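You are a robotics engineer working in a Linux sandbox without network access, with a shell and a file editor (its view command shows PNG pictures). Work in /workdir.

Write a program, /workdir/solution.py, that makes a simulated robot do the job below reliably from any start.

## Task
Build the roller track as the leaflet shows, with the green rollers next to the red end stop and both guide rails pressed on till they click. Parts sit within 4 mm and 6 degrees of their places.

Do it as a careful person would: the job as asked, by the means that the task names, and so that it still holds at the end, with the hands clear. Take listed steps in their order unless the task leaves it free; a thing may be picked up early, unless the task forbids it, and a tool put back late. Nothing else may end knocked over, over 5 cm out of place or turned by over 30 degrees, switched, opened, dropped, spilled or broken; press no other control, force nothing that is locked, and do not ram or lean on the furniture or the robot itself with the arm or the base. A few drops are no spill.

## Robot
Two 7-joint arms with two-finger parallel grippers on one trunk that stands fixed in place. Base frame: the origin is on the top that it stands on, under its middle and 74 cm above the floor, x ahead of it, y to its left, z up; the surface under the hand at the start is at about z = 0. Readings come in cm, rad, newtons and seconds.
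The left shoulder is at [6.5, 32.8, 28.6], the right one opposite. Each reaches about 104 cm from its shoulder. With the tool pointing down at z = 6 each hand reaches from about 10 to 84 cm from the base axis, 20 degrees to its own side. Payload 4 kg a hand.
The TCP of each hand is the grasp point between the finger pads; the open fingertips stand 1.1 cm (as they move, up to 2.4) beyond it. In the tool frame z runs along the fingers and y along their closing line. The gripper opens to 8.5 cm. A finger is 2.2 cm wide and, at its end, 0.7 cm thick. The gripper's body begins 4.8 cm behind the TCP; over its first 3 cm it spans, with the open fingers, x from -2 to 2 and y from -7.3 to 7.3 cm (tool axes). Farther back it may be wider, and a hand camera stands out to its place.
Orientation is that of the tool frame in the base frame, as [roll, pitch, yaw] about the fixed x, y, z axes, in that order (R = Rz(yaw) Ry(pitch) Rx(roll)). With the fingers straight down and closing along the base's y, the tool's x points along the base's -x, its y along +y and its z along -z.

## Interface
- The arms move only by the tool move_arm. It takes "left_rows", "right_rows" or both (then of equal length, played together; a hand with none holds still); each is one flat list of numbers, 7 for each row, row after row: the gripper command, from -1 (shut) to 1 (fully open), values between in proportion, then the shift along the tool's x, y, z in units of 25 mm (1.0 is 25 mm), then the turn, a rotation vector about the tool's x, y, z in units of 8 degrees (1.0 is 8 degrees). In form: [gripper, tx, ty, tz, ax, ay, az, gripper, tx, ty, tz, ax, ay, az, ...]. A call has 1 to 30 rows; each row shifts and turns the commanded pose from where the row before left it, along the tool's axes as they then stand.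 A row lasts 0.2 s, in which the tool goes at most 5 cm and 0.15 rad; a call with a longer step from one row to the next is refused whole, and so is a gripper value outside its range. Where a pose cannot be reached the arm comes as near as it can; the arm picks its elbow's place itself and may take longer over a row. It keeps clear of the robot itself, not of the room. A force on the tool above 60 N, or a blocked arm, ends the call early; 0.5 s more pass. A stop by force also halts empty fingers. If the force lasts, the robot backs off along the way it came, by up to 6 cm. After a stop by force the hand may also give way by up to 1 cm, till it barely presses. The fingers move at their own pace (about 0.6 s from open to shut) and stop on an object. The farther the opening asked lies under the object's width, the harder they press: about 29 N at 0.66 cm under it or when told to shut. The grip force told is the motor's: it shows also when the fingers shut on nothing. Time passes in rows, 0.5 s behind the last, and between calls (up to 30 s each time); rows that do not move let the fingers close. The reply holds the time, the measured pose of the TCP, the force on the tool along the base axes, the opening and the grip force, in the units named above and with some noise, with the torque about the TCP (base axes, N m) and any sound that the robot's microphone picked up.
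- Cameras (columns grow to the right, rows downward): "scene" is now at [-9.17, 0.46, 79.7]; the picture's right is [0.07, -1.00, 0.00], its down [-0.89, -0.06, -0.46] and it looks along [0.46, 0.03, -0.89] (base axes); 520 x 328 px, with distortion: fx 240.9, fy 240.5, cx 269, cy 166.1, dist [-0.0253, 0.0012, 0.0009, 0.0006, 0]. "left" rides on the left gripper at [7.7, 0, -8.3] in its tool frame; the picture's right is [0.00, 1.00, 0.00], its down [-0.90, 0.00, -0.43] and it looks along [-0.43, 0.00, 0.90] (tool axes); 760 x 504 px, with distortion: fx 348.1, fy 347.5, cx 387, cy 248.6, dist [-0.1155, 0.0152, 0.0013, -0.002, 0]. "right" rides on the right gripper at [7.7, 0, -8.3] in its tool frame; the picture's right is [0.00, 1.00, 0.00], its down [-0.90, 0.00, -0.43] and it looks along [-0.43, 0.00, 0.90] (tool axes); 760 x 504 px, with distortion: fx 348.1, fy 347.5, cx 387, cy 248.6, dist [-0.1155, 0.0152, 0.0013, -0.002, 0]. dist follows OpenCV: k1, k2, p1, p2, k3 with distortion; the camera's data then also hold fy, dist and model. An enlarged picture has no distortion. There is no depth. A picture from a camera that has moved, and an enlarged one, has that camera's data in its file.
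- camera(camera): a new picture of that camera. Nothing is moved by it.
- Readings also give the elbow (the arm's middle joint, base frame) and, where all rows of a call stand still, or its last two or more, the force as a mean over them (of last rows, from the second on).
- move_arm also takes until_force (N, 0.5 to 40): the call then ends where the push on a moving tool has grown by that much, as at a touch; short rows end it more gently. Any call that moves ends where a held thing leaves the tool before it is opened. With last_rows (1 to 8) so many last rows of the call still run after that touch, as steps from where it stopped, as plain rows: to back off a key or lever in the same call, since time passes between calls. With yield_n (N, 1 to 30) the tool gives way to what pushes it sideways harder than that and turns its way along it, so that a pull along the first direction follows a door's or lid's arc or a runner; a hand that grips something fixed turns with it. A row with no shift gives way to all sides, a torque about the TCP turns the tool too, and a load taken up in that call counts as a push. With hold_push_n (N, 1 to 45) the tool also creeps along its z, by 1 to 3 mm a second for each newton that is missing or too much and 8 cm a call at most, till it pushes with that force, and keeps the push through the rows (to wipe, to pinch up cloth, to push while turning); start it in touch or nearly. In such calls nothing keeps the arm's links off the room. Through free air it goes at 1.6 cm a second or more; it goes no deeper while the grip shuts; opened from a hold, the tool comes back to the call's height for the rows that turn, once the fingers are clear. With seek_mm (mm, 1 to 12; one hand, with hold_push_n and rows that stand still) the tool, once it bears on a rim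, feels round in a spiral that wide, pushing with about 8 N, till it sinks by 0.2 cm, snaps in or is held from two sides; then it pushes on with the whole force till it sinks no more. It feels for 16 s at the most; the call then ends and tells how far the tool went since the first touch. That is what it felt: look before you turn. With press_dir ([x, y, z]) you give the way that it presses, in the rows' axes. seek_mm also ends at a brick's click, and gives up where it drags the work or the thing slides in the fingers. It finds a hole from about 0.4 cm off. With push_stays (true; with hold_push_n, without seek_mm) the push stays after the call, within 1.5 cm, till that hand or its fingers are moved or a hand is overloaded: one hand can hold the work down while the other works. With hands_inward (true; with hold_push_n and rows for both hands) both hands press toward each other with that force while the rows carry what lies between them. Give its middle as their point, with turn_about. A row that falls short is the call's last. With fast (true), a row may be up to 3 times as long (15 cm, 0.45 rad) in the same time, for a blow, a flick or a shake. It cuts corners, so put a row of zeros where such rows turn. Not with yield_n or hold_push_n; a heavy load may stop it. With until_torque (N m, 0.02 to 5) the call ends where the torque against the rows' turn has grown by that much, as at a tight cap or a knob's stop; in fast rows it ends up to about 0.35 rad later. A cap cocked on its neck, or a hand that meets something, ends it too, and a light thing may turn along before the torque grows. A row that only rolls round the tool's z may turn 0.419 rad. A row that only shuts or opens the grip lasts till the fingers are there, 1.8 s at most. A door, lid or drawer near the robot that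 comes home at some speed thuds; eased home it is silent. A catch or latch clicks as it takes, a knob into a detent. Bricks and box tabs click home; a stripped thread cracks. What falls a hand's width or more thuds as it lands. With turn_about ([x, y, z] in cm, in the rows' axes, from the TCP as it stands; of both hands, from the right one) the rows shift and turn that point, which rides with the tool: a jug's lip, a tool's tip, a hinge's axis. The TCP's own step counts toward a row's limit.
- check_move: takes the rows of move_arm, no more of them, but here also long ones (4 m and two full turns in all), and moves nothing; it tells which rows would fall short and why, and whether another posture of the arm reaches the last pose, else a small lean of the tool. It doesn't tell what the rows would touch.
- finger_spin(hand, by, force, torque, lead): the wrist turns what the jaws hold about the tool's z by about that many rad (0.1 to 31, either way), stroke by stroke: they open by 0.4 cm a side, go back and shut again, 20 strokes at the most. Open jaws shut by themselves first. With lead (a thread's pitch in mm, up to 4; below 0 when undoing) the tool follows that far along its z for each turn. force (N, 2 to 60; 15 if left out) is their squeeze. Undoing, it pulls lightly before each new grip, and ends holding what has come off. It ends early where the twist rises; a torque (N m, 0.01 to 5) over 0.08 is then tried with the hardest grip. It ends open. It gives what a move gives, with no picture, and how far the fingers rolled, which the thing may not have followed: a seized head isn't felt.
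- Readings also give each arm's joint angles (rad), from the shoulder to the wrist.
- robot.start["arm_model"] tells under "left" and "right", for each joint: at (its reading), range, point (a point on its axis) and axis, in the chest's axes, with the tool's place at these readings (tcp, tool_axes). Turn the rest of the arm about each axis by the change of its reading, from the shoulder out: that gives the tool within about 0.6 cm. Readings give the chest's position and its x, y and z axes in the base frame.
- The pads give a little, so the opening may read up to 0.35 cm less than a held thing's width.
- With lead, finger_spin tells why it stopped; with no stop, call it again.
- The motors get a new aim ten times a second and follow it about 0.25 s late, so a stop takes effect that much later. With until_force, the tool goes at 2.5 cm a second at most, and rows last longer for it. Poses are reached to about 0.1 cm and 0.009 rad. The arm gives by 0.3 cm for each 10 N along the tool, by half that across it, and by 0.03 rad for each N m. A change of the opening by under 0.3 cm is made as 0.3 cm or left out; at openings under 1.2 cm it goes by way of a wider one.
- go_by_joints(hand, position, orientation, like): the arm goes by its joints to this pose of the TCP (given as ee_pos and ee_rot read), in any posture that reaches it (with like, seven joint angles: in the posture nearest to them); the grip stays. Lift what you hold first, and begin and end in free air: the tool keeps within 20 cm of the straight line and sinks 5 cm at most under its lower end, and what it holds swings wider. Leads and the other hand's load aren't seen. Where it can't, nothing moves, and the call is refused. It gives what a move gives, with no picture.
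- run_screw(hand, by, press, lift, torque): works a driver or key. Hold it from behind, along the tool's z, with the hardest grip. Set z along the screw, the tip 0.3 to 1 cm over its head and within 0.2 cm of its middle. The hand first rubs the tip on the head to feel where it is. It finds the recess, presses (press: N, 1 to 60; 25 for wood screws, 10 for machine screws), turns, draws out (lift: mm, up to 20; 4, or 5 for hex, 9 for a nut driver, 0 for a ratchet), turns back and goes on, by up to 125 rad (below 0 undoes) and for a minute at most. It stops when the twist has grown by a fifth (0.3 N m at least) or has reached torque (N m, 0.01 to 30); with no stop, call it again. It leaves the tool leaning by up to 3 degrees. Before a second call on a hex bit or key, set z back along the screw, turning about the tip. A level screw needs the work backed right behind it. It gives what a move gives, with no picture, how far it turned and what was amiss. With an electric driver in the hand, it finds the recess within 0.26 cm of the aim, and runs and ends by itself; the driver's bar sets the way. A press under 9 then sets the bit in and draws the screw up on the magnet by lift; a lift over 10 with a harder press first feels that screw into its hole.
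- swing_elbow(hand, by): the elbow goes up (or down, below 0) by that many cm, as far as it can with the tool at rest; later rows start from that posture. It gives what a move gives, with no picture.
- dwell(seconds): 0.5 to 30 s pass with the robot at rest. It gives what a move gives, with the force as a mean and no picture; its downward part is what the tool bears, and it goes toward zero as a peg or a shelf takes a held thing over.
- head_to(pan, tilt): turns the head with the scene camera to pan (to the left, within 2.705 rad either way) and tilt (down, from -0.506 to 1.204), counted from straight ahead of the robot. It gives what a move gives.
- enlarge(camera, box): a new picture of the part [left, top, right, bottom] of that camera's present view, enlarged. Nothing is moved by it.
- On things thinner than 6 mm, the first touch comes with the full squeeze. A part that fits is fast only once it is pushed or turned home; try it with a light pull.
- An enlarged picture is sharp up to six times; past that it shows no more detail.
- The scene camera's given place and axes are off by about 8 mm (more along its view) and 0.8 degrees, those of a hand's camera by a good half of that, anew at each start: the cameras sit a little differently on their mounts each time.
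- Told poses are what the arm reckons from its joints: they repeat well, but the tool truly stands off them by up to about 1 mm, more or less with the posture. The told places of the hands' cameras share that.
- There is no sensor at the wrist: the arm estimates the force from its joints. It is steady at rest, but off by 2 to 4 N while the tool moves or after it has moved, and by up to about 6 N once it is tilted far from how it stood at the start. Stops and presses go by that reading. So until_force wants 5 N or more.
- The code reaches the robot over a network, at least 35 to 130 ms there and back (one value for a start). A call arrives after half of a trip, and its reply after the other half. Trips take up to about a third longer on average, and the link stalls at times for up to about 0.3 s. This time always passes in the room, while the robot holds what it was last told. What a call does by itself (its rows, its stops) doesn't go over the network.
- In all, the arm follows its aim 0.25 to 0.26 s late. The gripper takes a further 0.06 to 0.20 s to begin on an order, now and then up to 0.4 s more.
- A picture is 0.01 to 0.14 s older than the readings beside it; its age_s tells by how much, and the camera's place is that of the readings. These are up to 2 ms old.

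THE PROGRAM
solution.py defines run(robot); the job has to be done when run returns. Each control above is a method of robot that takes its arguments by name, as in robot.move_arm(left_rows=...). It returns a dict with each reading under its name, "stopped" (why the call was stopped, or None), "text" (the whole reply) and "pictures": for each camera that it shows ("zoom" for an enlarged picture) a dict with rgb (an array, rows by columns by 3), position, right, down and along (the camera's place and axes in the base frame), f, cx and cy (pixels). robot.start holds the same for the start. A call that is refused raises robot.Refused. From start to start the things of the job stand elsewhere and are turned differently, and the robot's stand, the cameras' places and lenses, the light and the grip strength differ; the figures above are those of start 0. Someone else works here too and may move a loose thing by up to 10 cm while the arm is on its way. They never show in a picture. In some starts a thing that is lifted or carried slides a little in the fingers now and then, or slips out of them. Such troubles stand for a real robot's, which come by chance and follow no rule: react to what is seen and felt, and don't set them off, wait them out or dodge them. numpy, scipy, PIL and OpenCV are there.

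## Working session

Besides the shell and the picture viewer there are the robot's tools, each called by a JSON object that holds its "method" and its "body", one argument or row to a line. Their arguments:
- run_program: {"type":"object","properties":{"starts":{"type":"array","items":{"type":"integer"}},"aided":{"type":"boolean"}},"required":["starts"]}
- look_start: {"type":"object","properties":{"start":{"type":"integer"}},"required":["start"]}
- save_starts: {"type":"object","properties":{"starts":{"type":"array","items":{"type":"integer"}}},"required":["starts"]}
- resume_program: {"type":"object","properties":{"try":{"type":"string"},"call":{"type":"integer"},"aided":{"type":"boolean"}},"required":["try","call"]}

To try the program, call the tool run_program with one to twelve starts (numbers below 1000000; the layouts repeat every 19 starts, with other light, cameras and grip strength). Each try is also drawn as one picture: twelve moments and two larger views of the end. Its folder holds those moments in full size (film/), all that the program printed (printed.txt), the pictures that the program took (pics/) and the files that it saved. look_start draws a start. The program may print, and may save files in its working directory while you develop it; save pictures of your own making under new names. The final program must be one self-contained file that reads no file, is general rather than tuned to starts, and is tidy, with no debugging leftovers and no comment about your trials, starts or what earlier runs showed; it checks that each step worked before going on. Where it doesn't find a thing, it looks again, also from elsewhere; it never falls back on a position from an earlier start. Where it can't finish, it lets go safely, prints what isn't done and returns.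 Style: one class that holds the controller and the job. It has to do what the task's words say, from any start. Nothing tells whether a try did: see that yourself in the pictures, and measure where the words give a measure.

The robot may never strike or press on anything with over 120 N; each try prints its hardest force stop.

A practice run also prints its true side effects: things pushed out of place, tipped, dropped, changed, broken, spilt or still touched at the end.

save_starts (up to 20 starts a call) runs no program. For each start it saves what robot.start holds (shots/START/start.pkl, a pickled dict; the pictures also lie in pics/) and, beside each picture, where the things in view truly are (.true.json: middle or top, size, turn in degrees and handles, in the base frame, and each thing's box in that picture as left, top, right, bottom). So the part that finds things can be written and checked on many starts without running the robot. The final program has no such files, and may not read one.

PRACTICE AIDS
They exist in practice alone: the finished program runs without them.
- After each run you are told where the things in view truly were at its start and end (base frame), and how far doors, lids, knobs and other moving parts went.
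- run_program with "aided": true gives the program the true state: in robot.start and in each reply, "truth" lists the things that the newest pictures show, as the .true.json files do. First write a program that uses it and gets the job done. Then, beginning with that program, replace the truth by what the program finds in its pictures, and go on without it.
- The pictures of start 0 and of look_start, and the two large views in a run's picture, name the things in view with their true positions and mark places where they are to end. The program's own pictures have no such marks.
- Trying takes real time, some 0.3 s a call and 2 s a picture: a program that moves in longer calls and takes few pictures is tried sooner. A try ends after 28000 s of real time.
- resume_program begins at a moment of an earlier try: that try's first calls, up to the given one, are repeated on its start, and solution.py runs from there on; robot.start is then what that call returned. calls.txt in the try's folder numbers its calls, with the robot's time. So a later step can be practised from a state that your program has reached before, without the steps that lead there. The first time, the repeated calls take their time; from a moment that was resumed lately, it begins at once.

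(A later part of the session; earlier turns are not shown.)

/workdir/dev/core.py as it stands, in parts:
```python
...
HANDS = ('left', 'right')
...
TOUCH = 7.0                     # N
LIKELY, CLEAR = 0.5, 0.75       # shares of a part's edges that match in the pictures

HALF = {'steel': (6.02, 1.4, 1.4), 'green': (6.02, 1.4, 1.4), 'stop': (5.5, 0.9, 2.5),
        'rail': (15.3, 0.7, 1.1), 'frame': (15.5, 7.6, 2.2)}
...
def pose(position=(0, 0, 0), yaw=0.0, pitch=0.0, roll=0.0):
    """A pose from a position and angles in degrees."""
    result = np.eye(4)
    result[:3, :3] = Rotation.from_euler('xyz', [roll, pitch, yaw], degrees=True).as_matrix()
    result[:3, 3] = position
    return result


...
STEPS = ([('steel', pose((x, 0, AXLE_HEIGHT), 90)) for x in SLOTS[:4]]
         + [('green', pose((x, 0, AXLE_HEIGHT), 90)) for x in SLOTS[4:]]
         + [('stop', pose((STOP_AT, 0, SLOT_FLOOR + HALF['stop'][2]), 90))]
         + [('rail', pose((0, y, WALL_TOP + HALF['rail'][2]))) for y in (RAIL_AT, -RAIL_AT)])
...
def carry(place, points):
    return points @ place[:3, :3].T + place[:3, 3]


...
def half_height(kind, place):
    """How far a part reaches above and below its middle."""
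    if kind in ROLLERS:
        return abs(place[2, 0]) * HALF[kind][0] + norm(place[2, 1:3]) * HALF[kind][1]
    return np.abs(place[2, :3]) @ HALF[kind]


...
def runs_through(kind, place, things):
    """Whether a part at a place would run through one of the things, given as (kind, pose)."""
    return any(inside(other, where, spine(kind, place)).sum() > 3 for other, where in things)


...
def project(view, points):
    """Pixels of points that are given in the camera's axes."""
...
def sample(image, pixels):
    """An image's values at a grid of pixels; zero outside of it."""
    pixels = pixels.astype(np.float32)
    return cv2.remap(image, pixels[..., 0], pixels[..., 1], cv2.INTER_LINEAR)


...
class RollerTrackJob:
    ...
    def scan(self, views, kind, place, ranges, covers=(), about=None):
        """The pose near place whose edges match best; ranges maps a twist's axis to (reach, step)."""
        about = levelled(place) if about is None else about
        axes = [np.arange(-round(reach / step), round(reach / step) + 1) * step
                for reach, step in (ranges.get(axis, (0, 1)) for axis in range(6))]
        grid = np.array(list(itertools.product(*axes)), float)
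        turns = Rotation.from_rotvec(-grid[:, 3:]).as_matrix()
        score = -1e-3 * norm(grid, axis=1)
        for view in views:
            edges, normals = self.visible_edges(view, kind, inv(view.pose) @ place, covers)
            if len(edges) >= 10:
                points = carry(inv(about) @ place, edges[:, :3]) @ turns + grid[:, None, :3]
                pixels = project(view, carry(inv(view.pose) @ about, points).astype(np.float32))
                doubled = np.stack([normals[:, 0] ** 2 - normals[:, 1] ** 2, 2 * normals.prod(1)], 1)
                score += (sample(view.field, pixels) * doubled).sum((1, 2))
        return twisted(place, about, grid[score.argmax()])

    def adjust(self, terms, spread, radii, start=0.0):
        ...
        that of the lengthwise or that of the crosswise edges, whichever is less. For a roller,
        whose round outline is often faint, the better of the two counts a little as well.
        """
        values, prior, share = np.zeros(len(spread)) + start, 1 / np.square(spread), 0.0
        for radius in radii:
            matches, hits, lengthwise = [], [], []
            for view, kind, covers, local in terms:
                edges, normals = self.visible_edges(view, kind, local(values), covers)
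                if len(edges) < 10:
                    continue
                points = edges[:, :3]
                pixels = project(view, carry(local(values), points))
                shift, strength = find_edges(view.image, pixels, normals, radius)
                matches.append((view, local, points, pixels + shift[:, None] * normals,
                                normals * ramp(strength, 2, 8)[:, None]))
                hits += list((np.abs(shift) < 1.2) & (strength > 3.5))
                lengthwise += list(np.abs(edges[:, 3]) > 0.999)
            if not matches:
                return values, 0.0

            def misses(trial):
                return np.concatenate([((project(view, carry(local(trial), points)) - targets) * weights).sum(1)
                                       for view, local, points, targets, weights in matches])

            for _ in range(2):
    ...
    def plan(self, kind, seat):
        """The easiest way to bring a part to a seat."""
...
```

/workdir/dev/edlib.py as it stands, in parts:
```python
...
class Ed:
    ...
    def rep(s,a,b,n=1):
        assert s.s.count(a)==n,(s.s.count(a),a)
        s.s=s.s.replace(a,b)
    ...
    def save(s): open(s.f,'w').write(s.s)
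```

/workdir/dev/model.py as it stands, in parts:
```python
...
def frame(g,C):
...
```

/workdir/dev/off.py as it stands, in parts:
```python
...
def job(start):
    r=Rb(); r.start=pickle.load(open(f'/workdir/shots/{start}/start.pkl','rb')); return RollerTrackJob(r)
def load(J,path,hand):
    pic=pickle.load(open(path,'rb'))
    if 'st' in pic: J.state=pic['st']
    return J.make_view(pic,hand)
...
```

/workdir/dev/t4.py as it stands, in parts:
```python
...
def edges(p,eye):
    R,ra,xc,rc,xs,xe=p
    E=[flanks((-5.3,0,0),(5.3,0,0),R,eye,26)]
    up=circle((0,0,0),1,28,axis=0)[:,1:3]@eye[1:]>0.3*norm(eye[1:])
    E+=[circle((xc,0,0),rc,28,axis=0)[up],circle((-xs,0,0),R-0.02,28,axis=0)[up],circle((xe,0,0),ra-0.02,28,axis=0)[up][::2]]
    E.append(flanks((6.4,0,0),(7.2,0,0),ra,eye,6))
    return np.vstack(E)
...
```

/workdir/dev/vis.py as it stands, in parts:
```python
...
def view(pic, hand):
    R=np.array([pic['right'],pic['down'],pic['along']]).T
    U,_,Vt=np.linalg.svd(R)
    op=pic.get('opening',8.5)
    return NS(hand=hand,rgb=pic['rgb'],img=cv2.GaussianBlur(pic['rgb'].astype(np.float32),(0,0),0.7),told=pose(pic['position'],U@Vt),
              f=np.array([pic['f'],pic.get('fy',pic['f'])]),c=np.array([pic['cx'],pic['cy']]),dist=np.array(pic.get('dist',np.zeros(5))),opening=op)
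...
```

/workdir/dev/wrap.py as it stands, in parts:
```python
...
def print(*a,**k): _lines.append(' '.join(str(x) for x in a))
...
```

View /workdir/runs/038_start101/film.png

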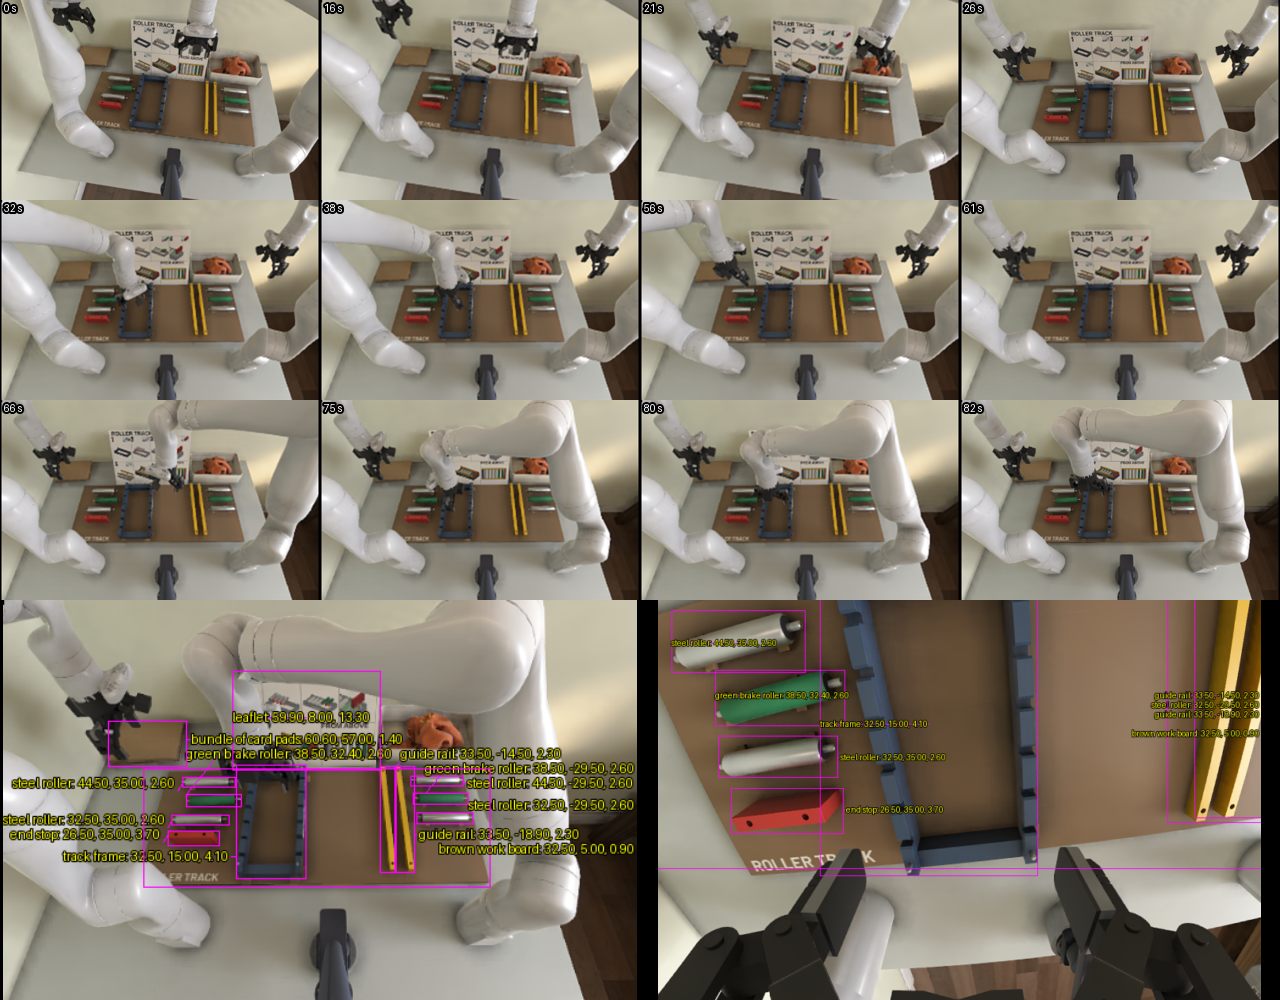

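View /workdir/runs/038_start107/film.png

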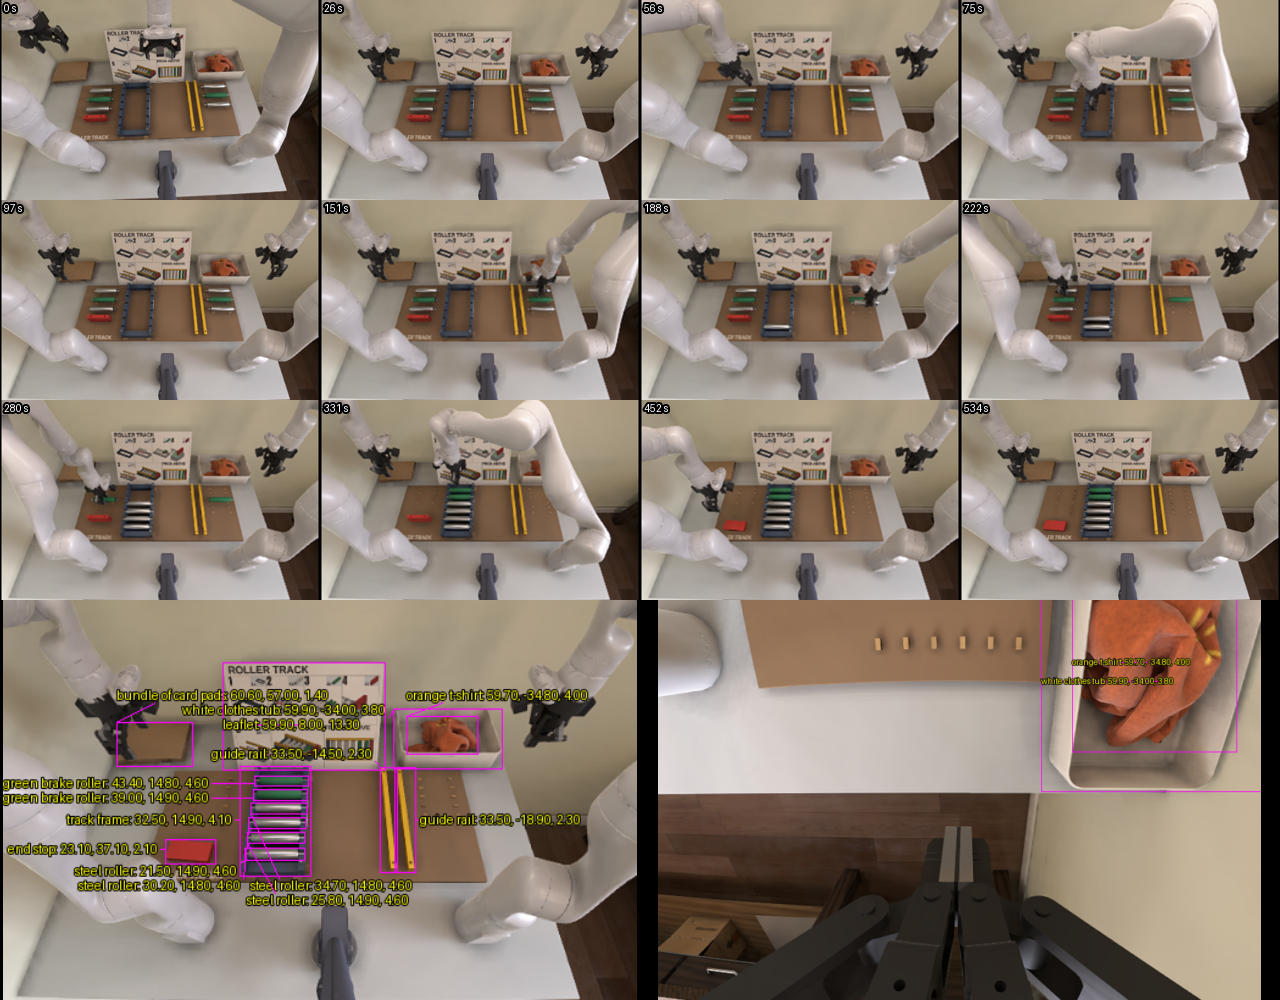

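```bash
cd /workdir && cat runs/038_start101/calls.txt | head -24; ls -la --time-style=full-iso runs/038_start101 runs/038_start101/pics | head -60; cat dev/off.py; cat runs/038_start101/pics/046_right.json; nproc; free -m; ls -la --time-style=full-iso runs/038_start10*/printed.txt
```

```text
1 1.5 s swing_elbow
2 15.7 s go_by_joints
3 17.4 s go_by_joints
4 18.2 s swing_elbow
5 19.8 s go_by_joints
6 21.3 s go_by_joints
7 23.0 s go_by_joints
8 24.8 s go_by_joints
9 25.9 s head_to
10 25.9 s camera
11 28.5 s go_by_joints
12 30.5 s go_by_joints
13 30.6 s camera
14 32.2 s go_by_joints
15 32.2 s camera
16 37.7 s go_by_joints
17 37.7 s camera
18 43.1 s go_by_joints
19 43.1 s camera
20 44.8 s go_by_joints
21 44.8 s camera
22 55.8 s go_by_joints
23 60.8 s go_by_joints
24 62.6 s go_by_joints
runs/038_start101:
total 1468
drwxr-xr-x   4 agent agent    4096 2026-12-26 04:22:42.685747968 +0000 .
drwxr-xr-x 100 agent agent    4096 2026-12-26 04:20:50.041753027 +0000 ..
-rw-r--r--   1 agent agent     745 1970-01-01 00:00:00.000000000 +0000 calls.txt
drwxr-xr-x   2 agent agent    4096 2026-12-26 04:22:42.457747978 +0000 film
-rw-r--r--   1 agent agent 1412131 1970-01-01 00:00:00.000000000 +0000 film.png
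drwxr-xr-x   2 agent agent    4096 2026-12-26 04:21:31.174059188 +0000 pics
-rw-r--r--   1 agent agent       0 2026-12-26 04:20:10.640739249 +0000 printed.txt
-rw-r--r--   1 agent agent   67248 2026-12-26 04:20:10.323785775 +0000 solution.py

runs/038_start101/pics:
total 6352
drwxr-xr-x 2 agent agent   4096 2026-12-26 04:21:31.174059188 +0000 .
drwxr-xr-x 4 agent agent   4096 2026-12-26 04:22:42.685747968 +0000 ..
-rw-r--r-- 1 agent agent    270 1970-01-01 00:00:00.000000000 +0000 000_left.json
-rw-r--r-- 1 agent agent 448699 1970-01-01 00:00:00.000000000 +0000 000_left.png
-rw-r--r-- 1 agent agent    270 1970-01-01 00:00:00.000000000 +0000 000_right.json
-rw-r--r-- 1 agent agent 539384 1970-01-01 00:00:00.000000000 +0000 000_right.png
-rw-r--r-- 1 agent agent    272 1970-01-01 00:00:00.000000000 +0000 000_scene.json
-rw-r--r-- 1 agent agent 224999 1970-01-01 00:00:00.000000000 +0000 000_scene.png
-rw-r--r-- 1 agent agent    269 1970-01-01 00:00:00.000000000 +0000 012_scene.json
-rw-r--r-- 1 agent agent 223660 1970-01-01 00:00:00.000000000 +0000 012_scene.png
-rw-r--r-- 1 agent agent    273 1970-01-01 00:00:00.000000000 +0000 015_left.json
-rw-r--r-- 1 agent agent 490082 1970-01-01 00:00:00.000000000 +0000 015_left.png
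-rw-r--r-- 1 agent agent    272 1970-01-01 00:00:00.000000000 +0000 018_left.json
-rw-r--r-- 1 agent agent 471038 1970-01-01 00:00:00.000000000 +0000 018_left.png
-rw-r--r-- 1 agent agent    274 1970-01-01 00:00:00.000000000 +0000 021_left.json
-rw-r--r-- 1 agent agent 466503 1970-01-01 00:00:00.000000000 +0000 021_left.png
-rw-r--r-- 1 agent agent    275 1970-01-01 00:00:00.000000000 +0000 024_left.json
-rw-r--r-- 1 agent agent 470933 1970-01-01 00:00:00.000000000 +0000 024_left.png
-rw-r--r-- 1 agent agent    276 1970-01-01 00:00:00.000000000 +0000 026_left.json
-rw-r--r-- 1 agent agent 491279 1970-01-01 00:00:00.000000000 +0000 026_left.png
-rw-r--r-- 1 agent agent    273 1970-01-01 00:00:00.000000000 +0000 036_right.json
-rw-r--r-- 1 agent agent 532144 1970-01-01 00:00:00.000000000 +0000 036_right.png
-rw-r--r-- 1 agent agent    273 1970-01-01 00:00:00.000000000 +0000 038_right.json
-rw-r--r-- 1 agent agent 516307 1970-01-01 00:00:00.000000000 +0000 038_right.png
-rw-r--r-- 1 agent agent    277 1970-01-01 00:00:00.000000000 +0000 041_right.json
-rw-r--r-- 1 agent agent 526216 1970-01-01 00:00:00.000000000 +0000 041_right.png
-rw-r--r-- 1 agent agent    276 1970-01-01 00:00:00.000000000 +0000 044_right.json
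-rw-r--r-- 1 agent agent 506308 1970-01-01 00:00:00.000000000 +0000 044_right.png
-rw-r--r-- 1 agent agent    274 1970-01-01 00:00:00.000000000 +0000 046_right.json
-rw-r--r-- 1 agent agent 513192 1970-01-01 00:00:00.000000000 +0000 046_right.png
from core import *
import pickle,json,time
class Rb: pass
def job(start):
    r=Rb(); r.start=pickle.load(open(f'/workdir/shots/{start}/start.pkl','rb')); return RollerTrackJob(r)
def load(J,path,hand):
    pic=pickle.load(open(path,'rb'))
    if 'st' in pic: J.state=pic['st']
    return J.make_view(pic,hand)
def draw(J,view,items,out,scale=2,crop=None,mask=True):
    im=cv2.resize(np.clip(view.image,0,255).astype(np.uint8),None,fx=scale,fy=scale,interpolation=cv2.INTER_CUBIC)
    if mask:
        cs,_=cv2.findContours((view.clear>0).astype(np.uint8),cv2.RETR_LIST,cv2.CHAIN_APPROX_SIMPLE)
        cv2.drawContours(im,[(c*scale).astype(np.int32) for c in cs],-1,(0,255,255),1)
    for it in items:
        kind,place=it[:2]; covers=it[2] if len(it)>2 else ()
        local=inv(view.pose)@place
        pts,n=J.visible_edges(view,kind,local,covers)
        px=(project(view,carry(local,pts[:,:3]))+0.5)*scale-0.5
        for p in px: cv2.circle(im,(int(round(p[0]*8)),int(round(p[1]*8))),10,(255,0,255),-1,cv2.LINE_AA,3)
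    if crop: im=im[crop[1]*scale:crop[3]*scale,crop[0]*scale:crop[2]*scale]
    cv2.imwrite(out,im[...,::-1])
def show(p):
    return np.round(p[:3,3],3),np.round(Rotation.from_matrix(p[:3,:3]).as_euler('xyz',degrees=True),2)
import glob,os
from types import SimpleNamespace
from PIL import Image
_B={}
def replay(run,k,learn=True,alter=None):
    """job and view as they were at picture k (1-based) of a try"""
    run=glob.glob(f'/workdir/runs/{run}*')[0]
    L=pickle.load(open(run+'/log.pkl','rb'))[k-1]
    files=[f for f in sorted(glob.glob(run+'/pics/*.json')) if not os.path.basename(f).startswith('000') and 'true' not in f]
    f=files[k-1]; pic=json.load(open(f)); pic['rgb']=np.array(Image.open(f[:-5]+'.png').convert('RGB'))
    J=job(0)
    if learn:
        log=pickle.load(open(run+'/log.pkl','rb'))
        k0=[i for i,x in enumerate(log,1) if x['camera']==L['camera']][0]
        key=(run,k0,id(alter))
        if key not in _B: _B[key]=replay(os.path.basename(run),k0,False,alter)[0].board
        J.board=dict(_B[key])
    if alter: pic['rgb']=alter(pic['rgb'])
    J.state=L['state']; J.mount=L['mount']; J.told_mount=L['told']; J.frame=L['frame']; J.fitted=L['fitted']; J.loose=L['loose']
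    J.held=SimpleNamespace(**L['held']) if L['held'] else None
    return J,J.make_view(pic,L['camera'])
{"position": [38.12, 13.47, 30.47], "right": [-0.1223, -0.9925, -0.0026], "down": [-0.8957, 0.1093, 0.431], "along": [-0.4275, 0.055, -0.9024], "f": 348.1, "cx": 387.0, "cy": 248.6, "fy": 347.5, "dist": [-0.1155, 0.0152, 0.0013, -0.002, 0], "model": "radial", "age_s": 0.04}2
               total        used        free      shared  buff/cache   available
Mem:            3984         367        3297          13         545        3617
Swap:              0           0           0
-rw-r--r-- 1 agent agent 394 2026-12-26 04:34:10.416751564 +0000 runs/038_start100/printed.txt
-rw-r--r-- 1 agent agent   0 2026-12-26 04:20:10.640739249 +0000 runs/038_start101/printed.txt
-rw-r--r-- 1 agent agent 205 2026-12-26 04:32:07.719197956 +0000 runs/038_start102/printed.txt
-rw-r--r-- 1 agent agent  27 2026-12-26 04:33:22.695106967 +0000 runs/038_start103/printed.txt
-rw-r--r-- 1 agent agent  27 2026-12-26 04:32:09.485722514 +0000 runs/038_start104/printed.txt
-rw-r--r-- 1 agent agent  71 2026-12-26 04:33:05.187794335 +0000 runs/038_start105/printed.txt
-rw-r--r-- 1 agent agent  71 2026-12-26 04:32:31.541830321 +0000 runs/038_start106/printed.txt
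-rw-r--r-- 1 agent agent 537 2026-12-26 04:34:31.693716127 +0000 runs/038_start107/printed.txt
-rw-r--r-- 1 agent agent  27 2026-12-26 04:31:51.685723313 +0000 runs/038_start108/printed.txt
-rw-r--r-- 1 agent agent  27 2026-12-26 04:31:40.409723820 +0000 runs/038_start109/printed.txt
```

```bash
cd /workdir && cat dev/wrap.py; cat dev/drop2.py; cat runs/038_start107/calls.txt | sed -n 195,243p
```

```text
# ---- practice logging ----
import pickle as _pk, time as _tm, traceback as _tb
import builtins as _bi
_lines=[]
def print(*a,**k): _lines.append(' '.join(str(x) for x in a))
def _show(p):
    return '(%.2f %.2f %.2f | %.1f %.1f %.1f)' % (*p[:3,3], *Rotation.from_matrix(p[:3,:3]).as_euler('xyz',degrees=True))
class _Dev(RollerTrackJob):
    n=0; pics=0; log=[]
    def call(self, control, **a):
        super().call(control, **a); self.n+=1
        st=self.state; h=a.get('hand') or ('left' if 'left_rows' in a else 'right')
        extra=[l[:200] for l in st['text'].split('\n') if not l.startswith(('time','left_','right_','chest','head pan','left joints','right joints','truth','hardest','stops so far'))]
        extra=[('TOUCH' if 'changed by as much' in l else l) for l in extra]
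        if extra or control!='move_arm' or 'until_force' in a or VERBOSE:
            print(f'  [{self.n}] t={st["time"]} {control} {h} {_show(self.tool(h)@DOWN)} F{st[h+"_contact_force"]} o={st[h+"_opening"]} g={st[h+"_grip_force"]} j={np.degrees(st[h+"_joint angles"]).astype(int).tolist()}',*extra)
        self.maxelb=max(getattr(self,'maxelb',0),st['left_elbow'][1] if self.n>3 else 0)
    seen_truth=[]
    def truth(self,reply):
        for t in reply.get('truth') or []:
            if not any(w in t['name'] for w in ('roller','stop','rail','frame')): continue
            key=(t['name'],tuple(t.get('centre',t.get('top',()))),t.get('yaw') or 0,t.get('tilt') or 0,tuple(t.get('foot_top_z',())))
            if not any(k[0]==key[0] and norm(np.subtract(k[1],key[1]))<0.25 and abs(wrap(k[2]-key[2],180))<2 and (abs(k[3]-key[3])<2 or 'roller' in k[0]) for k in self.seen_truth):
                self.seen_truth.append(key); print('      TRUTH',*key)
    def look(self, camera):
        reply=self.robot.camera(camera=camera); self.truth(reply)
        v=self.make_view(reply['pictures'][camera],camera); self.n+=1; self.pics+=1
        self.log.append(dict(truth=reply.get('truth'),n=self.n,camera=camera,state={k:x for k,x in self.state.items() if k!='pictures'},mount=dict(self.mount),told=self.told_mount,frame=dict(self.frame),fitted=dict(self.fitted),held=None if self.held is None else dict(vars(self.held)),loose=list(self.loose)))
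        print(f'  [{self.n}] PIC {self.pics} {camera}', _show(v.tool@DOWN) if camera in HANDS else '')
        return v
    def convincing(self, views, kind, place, share):
        r=super().convincing(views, kind, place, share)
        if share>0.4 or not self.quiet: print(f'      {kind} {_show(place)} share {share:.2f} col {max(self.colour_share(v,kind,place) for v in views):.2f} {"ok" if r else "NO"}')
        return r
    quiet=False
    shares=[]
    def fit(self,*a,**k):
        r=super().fit(*a,**k); self.shares=self.shares[-5:]+[round(float(r[1]),2)]; return r
    def survey(self,*a,**k):
        self.quiet=True; print('  SURVEY',a,k)
        try: return super().survey(*a,**k)
        finally: self.quiet=False; print('    loose',[(k,_show(p)) for k,p in self.loose])
    def calibrate(self,hand,rough):
        super().calibrate(hand,rough); print('CAL',hand,_show(inv(self.told_mount[hand])@self.mount[hand]),_show(self.frame[hand]))
    def measure_held(self,*a,**k):
        r=super().measure_held(*a,**k); print('      inhand',_show(inv(self.held.place)@DOWN),'at',_show(self.tool(self.held.hand)@self.held.place),'sh',self.shares[-3:],'frame',_show(self.frame[self.held.hand])); return r
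    def misfit(self,*a):
        r=super().misfit(*a); print('      misfit %.2f %.2f'%r); return r
    def do_step(self,step):
        print('STEP',step,STEPS[step][0],'t',self.state['time']); return super().do_step(step)
    def take(self,w):
        print('  take',w.hand,w.kind,_show(w.place),'grip',_show(w.grip@DOWN),'open',w.opening,'cost',round(w.cost,1),'SIDE' if w.stance is ON_SIDE else ''); return super().take(w)
VERBOSE=False
_CLS=_Dev
def run(robot):
    j=_CLS(robot); t0=_tm.process_time()
    try: j.run()
    except Exception: print('CRASH',_tb.format_exc()[-450:])
    _pk.dump(j.log,open('log.pkl','wb'))
    print('calls',j.n,'pics',j.pics,'t',j.state['time'],'cpu',round(_tm.process_time()-t0),'maxelb',j.maxelb)
    open('log.txt','w').write('\n'.join(_lines)+'\n')
    _bi.print('\n'.join(l[:(900 if l.startswith('CRASH') else 110)] for l in _lines if not l.startswith((' ','STEP','CAL')))[-900:])

DROPS=set(range(9)); SHARE=(0.15,1.0); SEED=0
class _Drop(_Dev):
    step=None; dropped=set()
    def do_step(self,step):
        self.step=step; return super().do_step(step)
    def insert(self, seat):
        if self.step in self.dropped or self.step not in DROPS: return super().insert(seat)
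        self.dropped.add(self.step)
        rng=np.random.default_rng(SEED+self.step+10*int(abs(self.robot.start['pictures']['scene']['position'][0])*1000))
        share=rng.uniform(*SHARE)
        held=self.held; hand,kind=held.hand,held.kind
        place=self.frame[hand]@seat
        goal=raised(place,max(ENTRY[kind]+1.7,self.skyline(kind)-place[2,3]+HALF[kind][2]))@inv(held.place)
        start=self.aim[hand]
        def at(f):
            p=start@twist(np.r_[0,0,0,f*turn_between(start,goal)]); p[:3,3]=start[:3,3]+f*(goal[:3,3]-start[:3,3]); return p
        L=norm(goal[:3,3]-start[:3,3]); v=1.7
        f0=max(share-5*v/L,0)
        if f0>0: self.travel(hand,at(f0))
        a=self.aim[hand]; step=inv(a)@at(f0+v/L)
        rv=Rotation.from_matrix(step[:3,:3]).as_rotvec()
        op=2*(width_of(held.kind,held.stance)+0.4)/FULL_OPENING-1
        rows=[[-1 if r<2 else op,*(step[:3,3]/2.5),*(rv/np.radians(8))] for r in range(6)]
        self.call('move_arm',**{hand+'_rows':np.ravel(rows).tolist()})
        self.aim[hand]=self.tool(hand); self.opening[hand]=width_of(held.kind,held.stance)+0.4; self.held=None
        print(' DROP',kind,'share %.2f'%share,_show(self.tool(hand)@DOWN))
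        raise RuntimeError('forced '+kind)
_CLS=_Drop
195 328.1 s camera
196 329.5 s move_arm
197 330.6 s move_arm
198 330.7 s camera
199 332.6 s go_by_joints
200 334.1 s go_by_joints
201 335.1 s move_arm
202 336.4 s move_arm
203 336.4 s camera
204 337.5 s move_arm
205 341.2 s move_arm
206 341.3 s camera
207 342.5 s move_arm
208 343.6 s move_arm
209 344.5 s move_arm
210 345.3 s move_arm
211 347.0 s go_by_joints
212 348.5 s go_by_joints
213 349.9 s go_by_joints
214 351.5 s go_by_joints
215 353.2 s go_by_joints
216 354.8 s go_by_joints
217 356.2 s go_by_joints
218 357.6 s go_by_joints
219 358.8 s move_arm
220 358.8 s camera
221 360.5 s go_by_joints
222 360.5 s camera
223 387.0 s go_by_joints
224 387.1 s camera
225 388.8 s go_by_joints
226 388.9 s camera
227 420.4 s go_by_joints
228 420.5 s camera
229 422.2 s go_by_joints
230 422.3 s camera
231 452.4 s go_by_joints
232 452.4 s camera
233 454.1 s go_by_joints
234 454.2 s camera
235 478.6 s go_by_joints
236 478.7 s camera
237 480.4 s go_by_joints
238 480.5 s camera
239 507.9 s go_by_joints
240 508.0 s camera
241 509.8 s go_by_joints
242 509.8 s camera
243 533.5 s go_by_joints
```

```bash
cd /workdir/dev && cp core.py core_v8.py && cat edlib.py && python3 - <<'E'
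from edlib import *
e=Ed()
e.rep('''            if len(edges) >= 10:
                points = carry(inv(about) @ place, edges[:, :3]) @ turns + grid[:, None, :3]
                pixels = project(view, carry(inv(view.pose) @ about, points).astype(np.float32))
                doubled = np.stack([normals[:, 0] ** 2 - normals[:, 1] ** 2, 2 * normals.prod(1)], 1)
                score += (sample(view.field, pixels) * doubled).sum((1, 2))
''','''            if len(edges) < 10:
                continue
            doubled = np.stack([normals[:, 0] ** 2 - normals[:, 1] ** 2, 2 * normals.prod(1)], 1)
            for first in range(0, len(grid), SCAN_BATCH):
                batch = slice(first, first + SCAN_BATCH)
                points = carry(inv(about) @ place, edges[:, :3]) @ turns[batch] + grid[batch, None, :3]
                pixels = project(view, carry(inv(view.pose) @ about, points).astype(np.float32))
                score[batch] += (sample(view.field, pixels) * doubled).sum((1, 2))
''')
e.rep('''LIKELY, CLEAR = 0.5, 0.75       # shares of a part's edges that match in the pictures
''','''LIKELY, CLEAR = 0.5, 0.75       # shares of a part's edges that match in the pictures
SCAN_BATCH = 100                # poses that are matched at once, to keep the memory small
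''')
e.save()
E
OMP_NUM_THREADS=1 python3 t50.py
cat > t51.py <<'E'
import sys
from off import *
from multiprocessing import Pool
J=job(0); J.frame={h:pose((32.5,15,1.2)) for h in HANDS}; J.parked=set(HANDS)
def cell(a):
    kind,roll,x,y=a
    n=0; rel=0
    for yaw in range(0,180,30):
        p=pose((x,y,0),yaw,0,roll); p[2,3]=1.2+half_height(kind,p)
        if runs_through(kind,p,[('frame',J.frame['left'])]): continue
        J.loose=[(kind,p)]
        seat=[s for k,s in STEPS if k==kind][-1]
        try:
            w=J.plan(kind,seat); rel+=getattr(w,'seat',1) is None
        except RuntimeError: n+=1
    return n,rel
if __name__=='__main__':
    xs=range(50,12,-4); ys=range(48,-46,-4)
    with Pool(2) as P:
        for kind,roll in (('stop',0),('stop',90),('steel',0),('rail',0),('rail',90)):
            r=np.array(P.map(cell,[(kind,roll,x,y) for x in xs for y in ys])).reshape(len(xs),len(ys),2)
            print(kind,roll,' y from',ys[0],'to',ys[-1])
            for x,row in zip(xs,r): print('%3d'%x,' '.join(str(n) if n else '.' for n,_ in row),'  |  ',' '.join(str(n) if n else '.' for _,n in row))
E
time OMP_NUM_THREADS=1 timeout 560 python3 t51.py
```

```text
import re
class Ed:
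    def __init__(s,f='/workdir/dev/core.py'): s.f=f; s.s=open(f).read()
    def rep(s,a,b,n=1):
        assert s.s.count(a)==n,(s.s.count(a),a)
        s.s=s.s.replace(a,b)
    def fun(s,name,new):
        m=re.search(r'    def %s\(.*?(?=\n    def |\n    @|\n    # ---|\n\ndef )'%name,s.s,re.S)
        s.s=s.s[:m.start()]+(new.strip('\n')+'\n' if new.strip() else '')+s.s[m.end()+(0 if new.strip() else 1):]
    def save(s): open(s.f,'w').write(s.s)
rss before 206 MB
(array([32.537, 15.028,  1.2  ]), array([ 0.09, -0.  ,  0.23])) cpu 3.5665900300000004 peak 211 MB
stop 0  y from 48 to -44
 50 . . . . . . . . . . . . . . . . . . . . . . . .   |   . . . . . . . . . . . . . . . . . . . . . . . .
 46 . . . . . . . . . . . . . . . . . . . . . . . .   |   . . . . . . . . . . . . . . . . . . . . . . . .
 42 . . . . . . . . . . . . . . . . . . . . . . . .   |   . . . . . . . . . . . . . . . . . . . . . . . .
 38 . . . . . . . . . . . . . . . . . . . . . . . .   |   . . . . . . . . . . . . . . . . . . . . . . . .
 34 . . . . . . . . . . . . . . . . . . . . . . . .   |   . . . . . . . . . . . . . . . . . . . . . . . .
 30 . . . . . . . . . . . . . . . . . . . . . . . .   |   . . . . . . . . . . . . . . . . . . . . . . . .
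 26 . . . . . . . . . . . . . . . . . . . . . . . .   |   . . . . . . . . . . . . . . . . . . . . . . . .
 22 . . . . . . . . . . . . . . . . . . . . . . . .   |   . . . . . . . . . . . . . . . . . . . . . . . .
 18 1 1 1 . . . . . . . . . . . . . . . . . . . 1 1   |   . . . . . . . . . . . . . . . . . . . . . . . .
 14 2 2 1 . . . . . . . . . . . . . . . . . . . 1 2   |   . . . . . . . . . . . . . . . . . . . . . . . .
stop 90  y from 48 to -44
 50 . . . . . . . . . . . . . . . . . . . . . . . .   |   . . . . . . . . . . . . . . . . . . . . . . . .
 46 . . . . . . . . . . . . . . . . . . . . . . . .   |   . . . . . . . . . . . . . . . . . . . . . . . .
 42 . . . . . . . . . . . . . . . . . . . . . . . .   |   . . . . . . . . . . . . . . . . . . . . . . . .
 38 . . . . . . . . . . . . . . . . . . . . . . . .   |   . . . . . . . . . . . . . . . . . . . . . . . .
 34 . . . . . . . . . . . . . . . . . . . . . . . .   |   . . . . . . . . . . . . . . . . . . . . . . . .
 30 . . . . . . . . . . . . . . . . . . . . . . . .   |   . . . . . . . . . . . . . . . . . . . . . . . .
 26 . . . . . . . . . . . . . . . . . . . . . . . .   |   . . . . . . . . . . . . . . . . . . . . . . . .
 22 . 1 . . . . . . . . . . . . . . . . . . . . . 1   |   . . . . . . . . . . . . . . . . . . . . . . . .
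 18 1 1 3 . . . . . . . . . . . . . . . . . . . 3 1   |   . . . . . . . . . . . . . . . . . . . . . . . .
 14 3 4 2 1 . . . . . . . . . . . . . . . . . 1 2 4   |   . . . . . . . . . . . . . . . . . . . . . . . .
steel 0  y from 48 to -44
 50 . . . . . . . . . . . . . . . . . . . . . . . .   |   . . . . . . . . . . . . . . . . . . . . . . . .
 46 . . . . . . . . . . . . . . . . . . . . . . . .   |   . . . . . . . . . . . . . . . . . . . . . . . .
 42 . . . . . . . . . . . . . . . . . . . . . . . .   |   . . . . . . . . . . . . . . . . . . . . . . . .
 38 . . . . . . . . . . . . . . . . . . . . . . . .   |   . . . . . . . . . . . . . . . . . . . . . . . .
 34 . . . . . . . . . . . . . . . . . . . . . . . .   |   . . . . . . . . . . . . . . . . . . . . . . . .
 30 . . . . . . . . . . . . . . . . . . . . . . . .   |   . . . . . . . . . . . . . . . . . . . . . . . .
 26 . . . . . . . . . . . . . . . . . . . . . . . .   |   . . . . . . . . . . . . . . . . . . . . . . . .
 22 . . . . . . . . . . . . . . . . . . . . . . . .   |   . . . . . . . . . . . . . . . . . . . . . . . .
 18 . . . . . . . . . . . . . . . . . . . . . . . .   |   . . . . . . . . . . . . . . . . . . . . . . . .
 14 . . . . . . . . . . . . . . . . . . . . . . . .   |   . . . . . . . . . . . . . . . . . . . . . . . .
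rail 0  y from 48 to -44
 50 . . . . . . . . . . . . . . . . . . . . . . . .   |   . . . . . . . . . . . . . . . . . . . . . . . .
 46 . . . . . . . . . . . . . . . . . . . . . . . .   |   . . . . . . . . . . . . . . . . . . . . . . . .
 42 . . . . . . . . . . . . . . . . . . . . . . . .   |   . . . . . . . . . . . . . . . . . . . . . . . .
 38 . . . . . . . . . . . . . . . . . . . . . . . .   |   . . . . . . . . . . . . . . . . . . . . . . . .
 34 . . . . . . . . . . . . . . . . . . . . . . . .   |   . . . . . . . . . . . . . . . . . . . . . . . .
 30 . . . . . . . . . . . . . . . . . . . . . . . .   |   . . . . . . . . . . . . . . . . . . . . . . . .
 26 . 1 . . . . . . . . . . . . . . . . . . . . . 1   |   . . . . . . . . . . . . . . . . . . . . . . . .
 22 1 3 1 . . . . . . . . . . . . . . . . . . . 1 3   |   . . . . . . . . . . . . . . . . . . . . . . . .
 18 2 5 2 . . . . . . . . . . . . . . . . . . . 2 5   |   . . . . . . . . . . . . . . . . . . . . . . . .
 14 5 5 2 . . . . . . . . . . . . . . . . . . . 2 5   |   . . . . . . . . . . . . . . . . . . . . . . . .
rail 90  y from 48 to -44
 50 . . . . . . . . . . . . . . . . . . . . . . . .   |   . . . . . . . . . . . . . . . . . . . . . . . .
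 46 . . . . . . . . . . . . . . . . . . . . . . . .   |   . . . . . . . . . . . . . . . . . . . . . . . .
 42 . . . . . . . . . . . . . . . . . . . . . . . .   |   . . . . . . . . . . . . . . . . . . . . . . . .
 38 . . . . . . . . . . . . . . . . . . . . . . . .   |   . . . . . . . . . . . . . . . . . . . . . . . .
 34 . . . . . . . . . . . . . . . . . . . . . . . .   |   . . . . . . . . . . . . . . . . . . . . . . . .
 30 . . . . . . . . . . . . . . . . . . . . . . . .   |   . . . . . . . . . . . . . . . . . . . . . . . .
 26 . . . . . . . . . . . . . . . . . . . . . . . .   |   . . . . . . . . . . . . . . . . . . . . . . . .
 22 . . . . . . . . . . . . . . . . . . . . . . . .   |   . . . . . . . . . . . . . . . . . . . . . . . .
 18 . 1 1 . . . . . . . . . . . . . . . . . . . 1 1   |   . . . . . . . . . . . . . . . . . . . . . . . .
 14 1 1 2 1 . . . . . . . . . . . . . . . . . 1 2 1   |   . . . . . . . . . . . . . . . . . . . . . . . .
real	7m25.985s
user	14m7.146s
sys	0m0.235s
```

```bash
cd /workdir/runs/038_start107/pics && ls *.png | tail -16 && python3 - <<'E'
from PIL import Image
import glob
fs=sorted(glob.glob('*.png'))[-12:-8]
im=Image.new('RGB',(1520,1008))
for i,f in enumerate(fs): im.paste(Image.open(f),(760*(i%2),504*(i//2)))
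im.save('/workdir/dev/m107.png'); print(fs)
E
```

```text
223_right.png
227_right.png
232_right.png
235_right.png
250_left.png
252_left.png
255_left.png
257_left.png
260_left.png
262_left.png
265_left.png
267_left.png
270_left.png
272_left.png
275_left.png
277_left.png
['250_left.png', '252_left.png', '255_left.png', '257_left.png']
```

View /workdir/dev/m107.png

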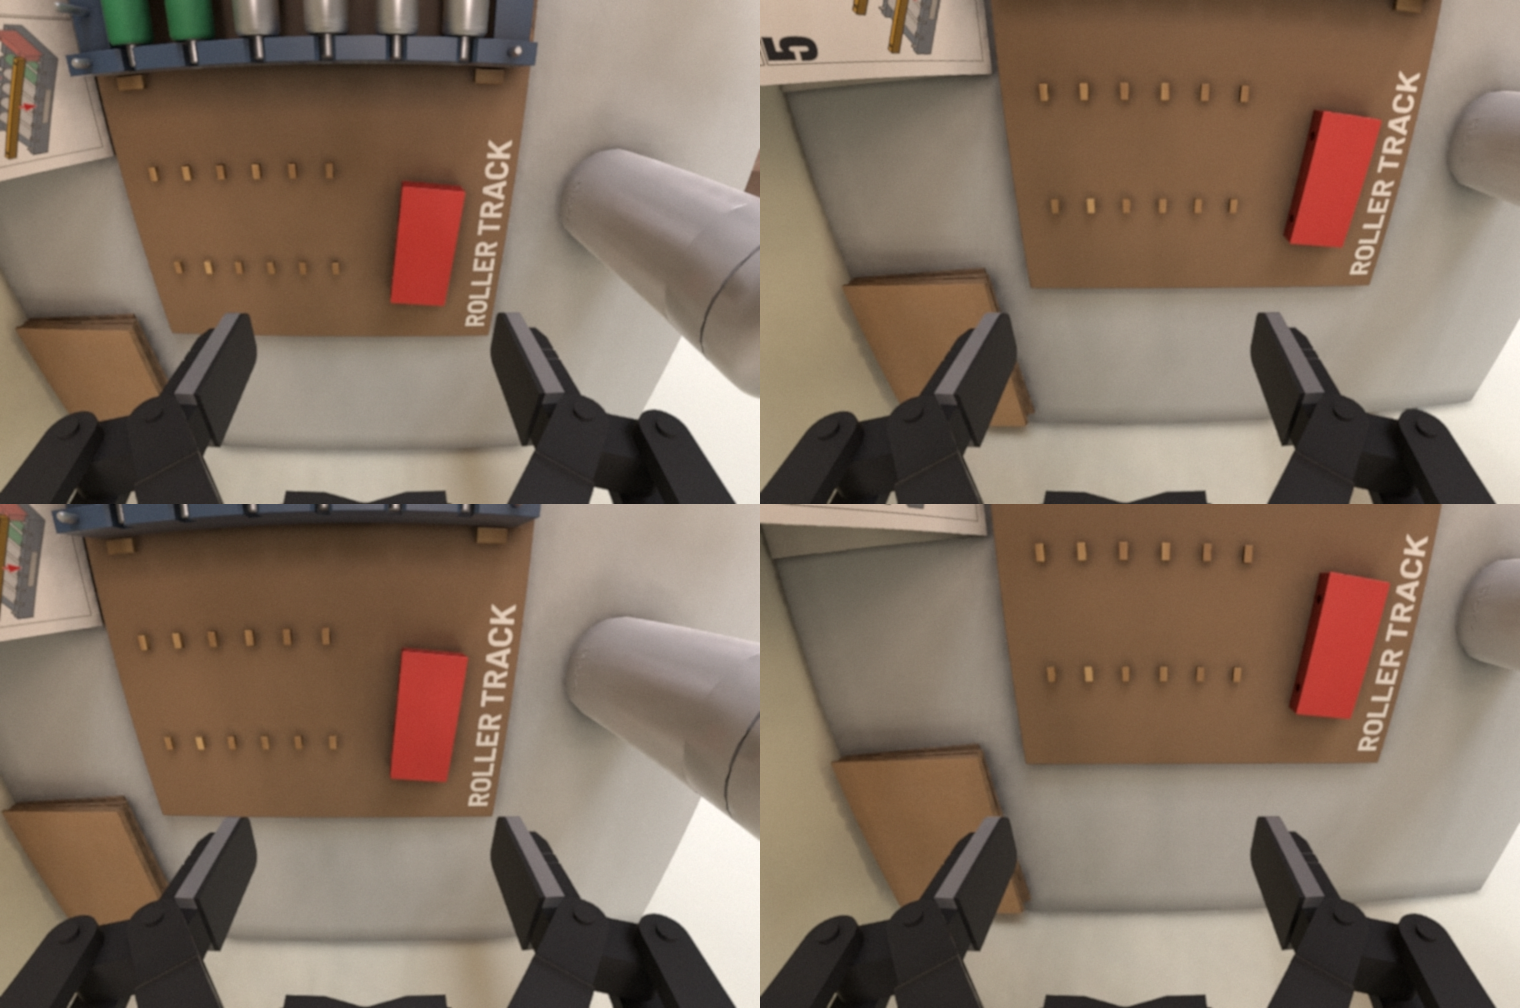

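```bash
cd /workdir && grep -h "TRUTH" runs/037_start62/log.txt | grep rail; grep -h "TRUTH end stop" runs/03[0-7]*/log.txt runs/02*/log.txt 2>/dev/null | grep -v "3.7), 0.0 0 \|6.7), 0.0 0 " | awk '{print}' | grep -E "\) [-0-9.]+ (1[0-9][0-9]|[6-9][0-9])" | head -30; python3 - <<'E'
import pickle
L=pickle.load(open('/workdir/runs/037_start62/log.pkl','rb'))
for t in L[-1]['truth']:
    if 'stop' in t['name'] or 'rail' in t['name']: print(t)
E
grep -n "ON_SIDE\|UPRIGHT\|SIDE_GRIP" dev/core.py
```

```text
      TRUTH guide rail (33.5, -14.5, 2.3) 0 0 (1.2, 3.4)
      TRUTH guide rail (33.5, -18.9, 2.3) 0 0 (1.2, 3.4)
      TRUTH guide rail (33.4, -14.6, 12.3) 0 0 (11.2, 13.4)
      TRUTH guide rail (32.5, 21.8, 12.2) 0 0 (11.0, 13.4)
      TRUTH guide rail (32.6, 21.8, 8.6) 0 1 (7.2, 9.9)
      TRUTH guide rail (32.5, 21.8, 6.8) 0 0 (5.7, 8.0)
      TRUTH guide rail (33.0, -20.9, 1.9) 0 90 (1.2, 2.6)
      TRUTH guide rail (33.1, -20.9, 12.0) 0 90 (11.2, 12.7)
      TRUTH guide rail (35.0, -0.9, 20.0) -173.0 180 (18.9, 21.2)
      TRUTH guide rail (35.0, -1.3, 20.0) -173.0 180 (18.9, 21.1)
      TRUTH guide rail (32.7, 0.8, 2.3) 180.0 180 (1.2, 3.4)
      TRUTH guide rail (32.7, 0.8, 12.3) 180.0 180 (11.2, 13.5)
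      TRUTH guide rail (32.5, 7.9, 12.4) 180.0 180 (11.2, 13.5)
      TRUTH guide rail (32.4, 7.9, 8.6) 180.0 180 (7.5, 9.8)
      TRUTH guide rail (32.5, 8.0, 6.7) 180.0 180 (5.6, 7.8)
      TRUTH guide rail (35.0, 0.0, 20.1) 0 90 (19.3, 20.8)
      TRUTH guide rail (35.0, 0.2, 19.9) -1.0 90 (19.2, 20.7)
      TRUTH guide rail (34.9, -0.2, 20.0) -179.0 0 (18.8, 21.1)
      TRUTH guide rail (35.0, -0.5, 19.9) -178.0 0 (18.7, 21.1)
      TRUTH guide rail (32.6, 0.9, 2.3) 180.0 0 (1.2, 3.4)
      TRUTH guide rail (32.6, 0.9, 12.3) 180.0 0 (11.2, 13.4)
      TRUTH guide rail (32.5, 7.9, 12.3) 180.0 0 (11.2, 13.4)
      TRUTH guide rail (32.5, 7.9, 8.7) -180.0 0 (7.6, 9.9)
      TRUTH guide rail (32.5, 8.0, 6.8) 180.0 0 (5.7, 7.9)
      TRUTH end stop (43.5, 23.8, 5.6) -90.0 90 (1.2, 10.0)
      TRUTH end stop (40.7, 24.9, 5.1) -90.0 95 (1.2, 9.0)
      TRUTH end stop (40.6, 24.9, 11.6) -89.0 95 (7.7, 15.5)
      TRUTH end stop (43.2, 22.3, 6.6) -90.0 89 (4.5, 8.6)
      TRUTH end stop (43.3, 22.4, 9.9) -91.0 89 (7.9, 11.9)
      TRUTH end stop (41.5, 25.4, 5.0) -90.0 98 (1.2, 8.7)
      TRUTH end stop (41.5, 25.5, 11.6) -90.0 97 (7.9, 15.4)
      TRUTH end stop (38.0, -0.1, 18.0) -91.0 137 (15.5, 20.4)
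      TRUTH end stop (28.0, -7.2, 2.1) 4.0 90 (1.2, 3.0)
      TRUTH end stop (28.0, -7.2, 8.8) -111.0 90 (7.9, 9.7)
{'name': 'end stop', 'centre': [46.8, 15.0, 6.7], 'size': [1.8, 11.0, 5.0], 'yaw': 0.0, 'tilt': 0, 'foot_top_z': [4.2, 9.2]}
{'name': 'guide rail', 'centre': [32.5, 21.8, 6.7], 'size': [30.6, 1.4, 2.2], 'yaw': 0.0, 'tilt': 0, 'foot_top_z': [5.6, 7.8]}
{'name': 'guide rail', 'centre': [32.5, 8.0, 6.7], 'size': [30.6, 1.4, 2.2], 'yaw': 180.0, 'tilt': 0, 'foot_top_z': [5.6, 7.8]}
47:SIDE_GRIP = {'stop': ((-3.7,), 1.5, (0, -15)), 'rail': ((-7.3, -9), 1.95, (0, 12, -12))}
70:UPRIGHT, ON_SIDE = np.eye(4), pose(roll=90)     # the stances: turns to axes whose z is up as the part lies
941:        tables = [(UPRIGHT, GRIP[kind], 0)]
942:        if kind in SIDE_GRIP:
943:            tables.append((ON_SIDE, SIDE_GRIP[kind], 30))
1171:        stance, table = (UPRIGHT, GRIP) if held.stance is ON_SIDE else (ON_SIDE, SIDE_GRIP)
1198:        if way.stance is ON_SIDE:
```

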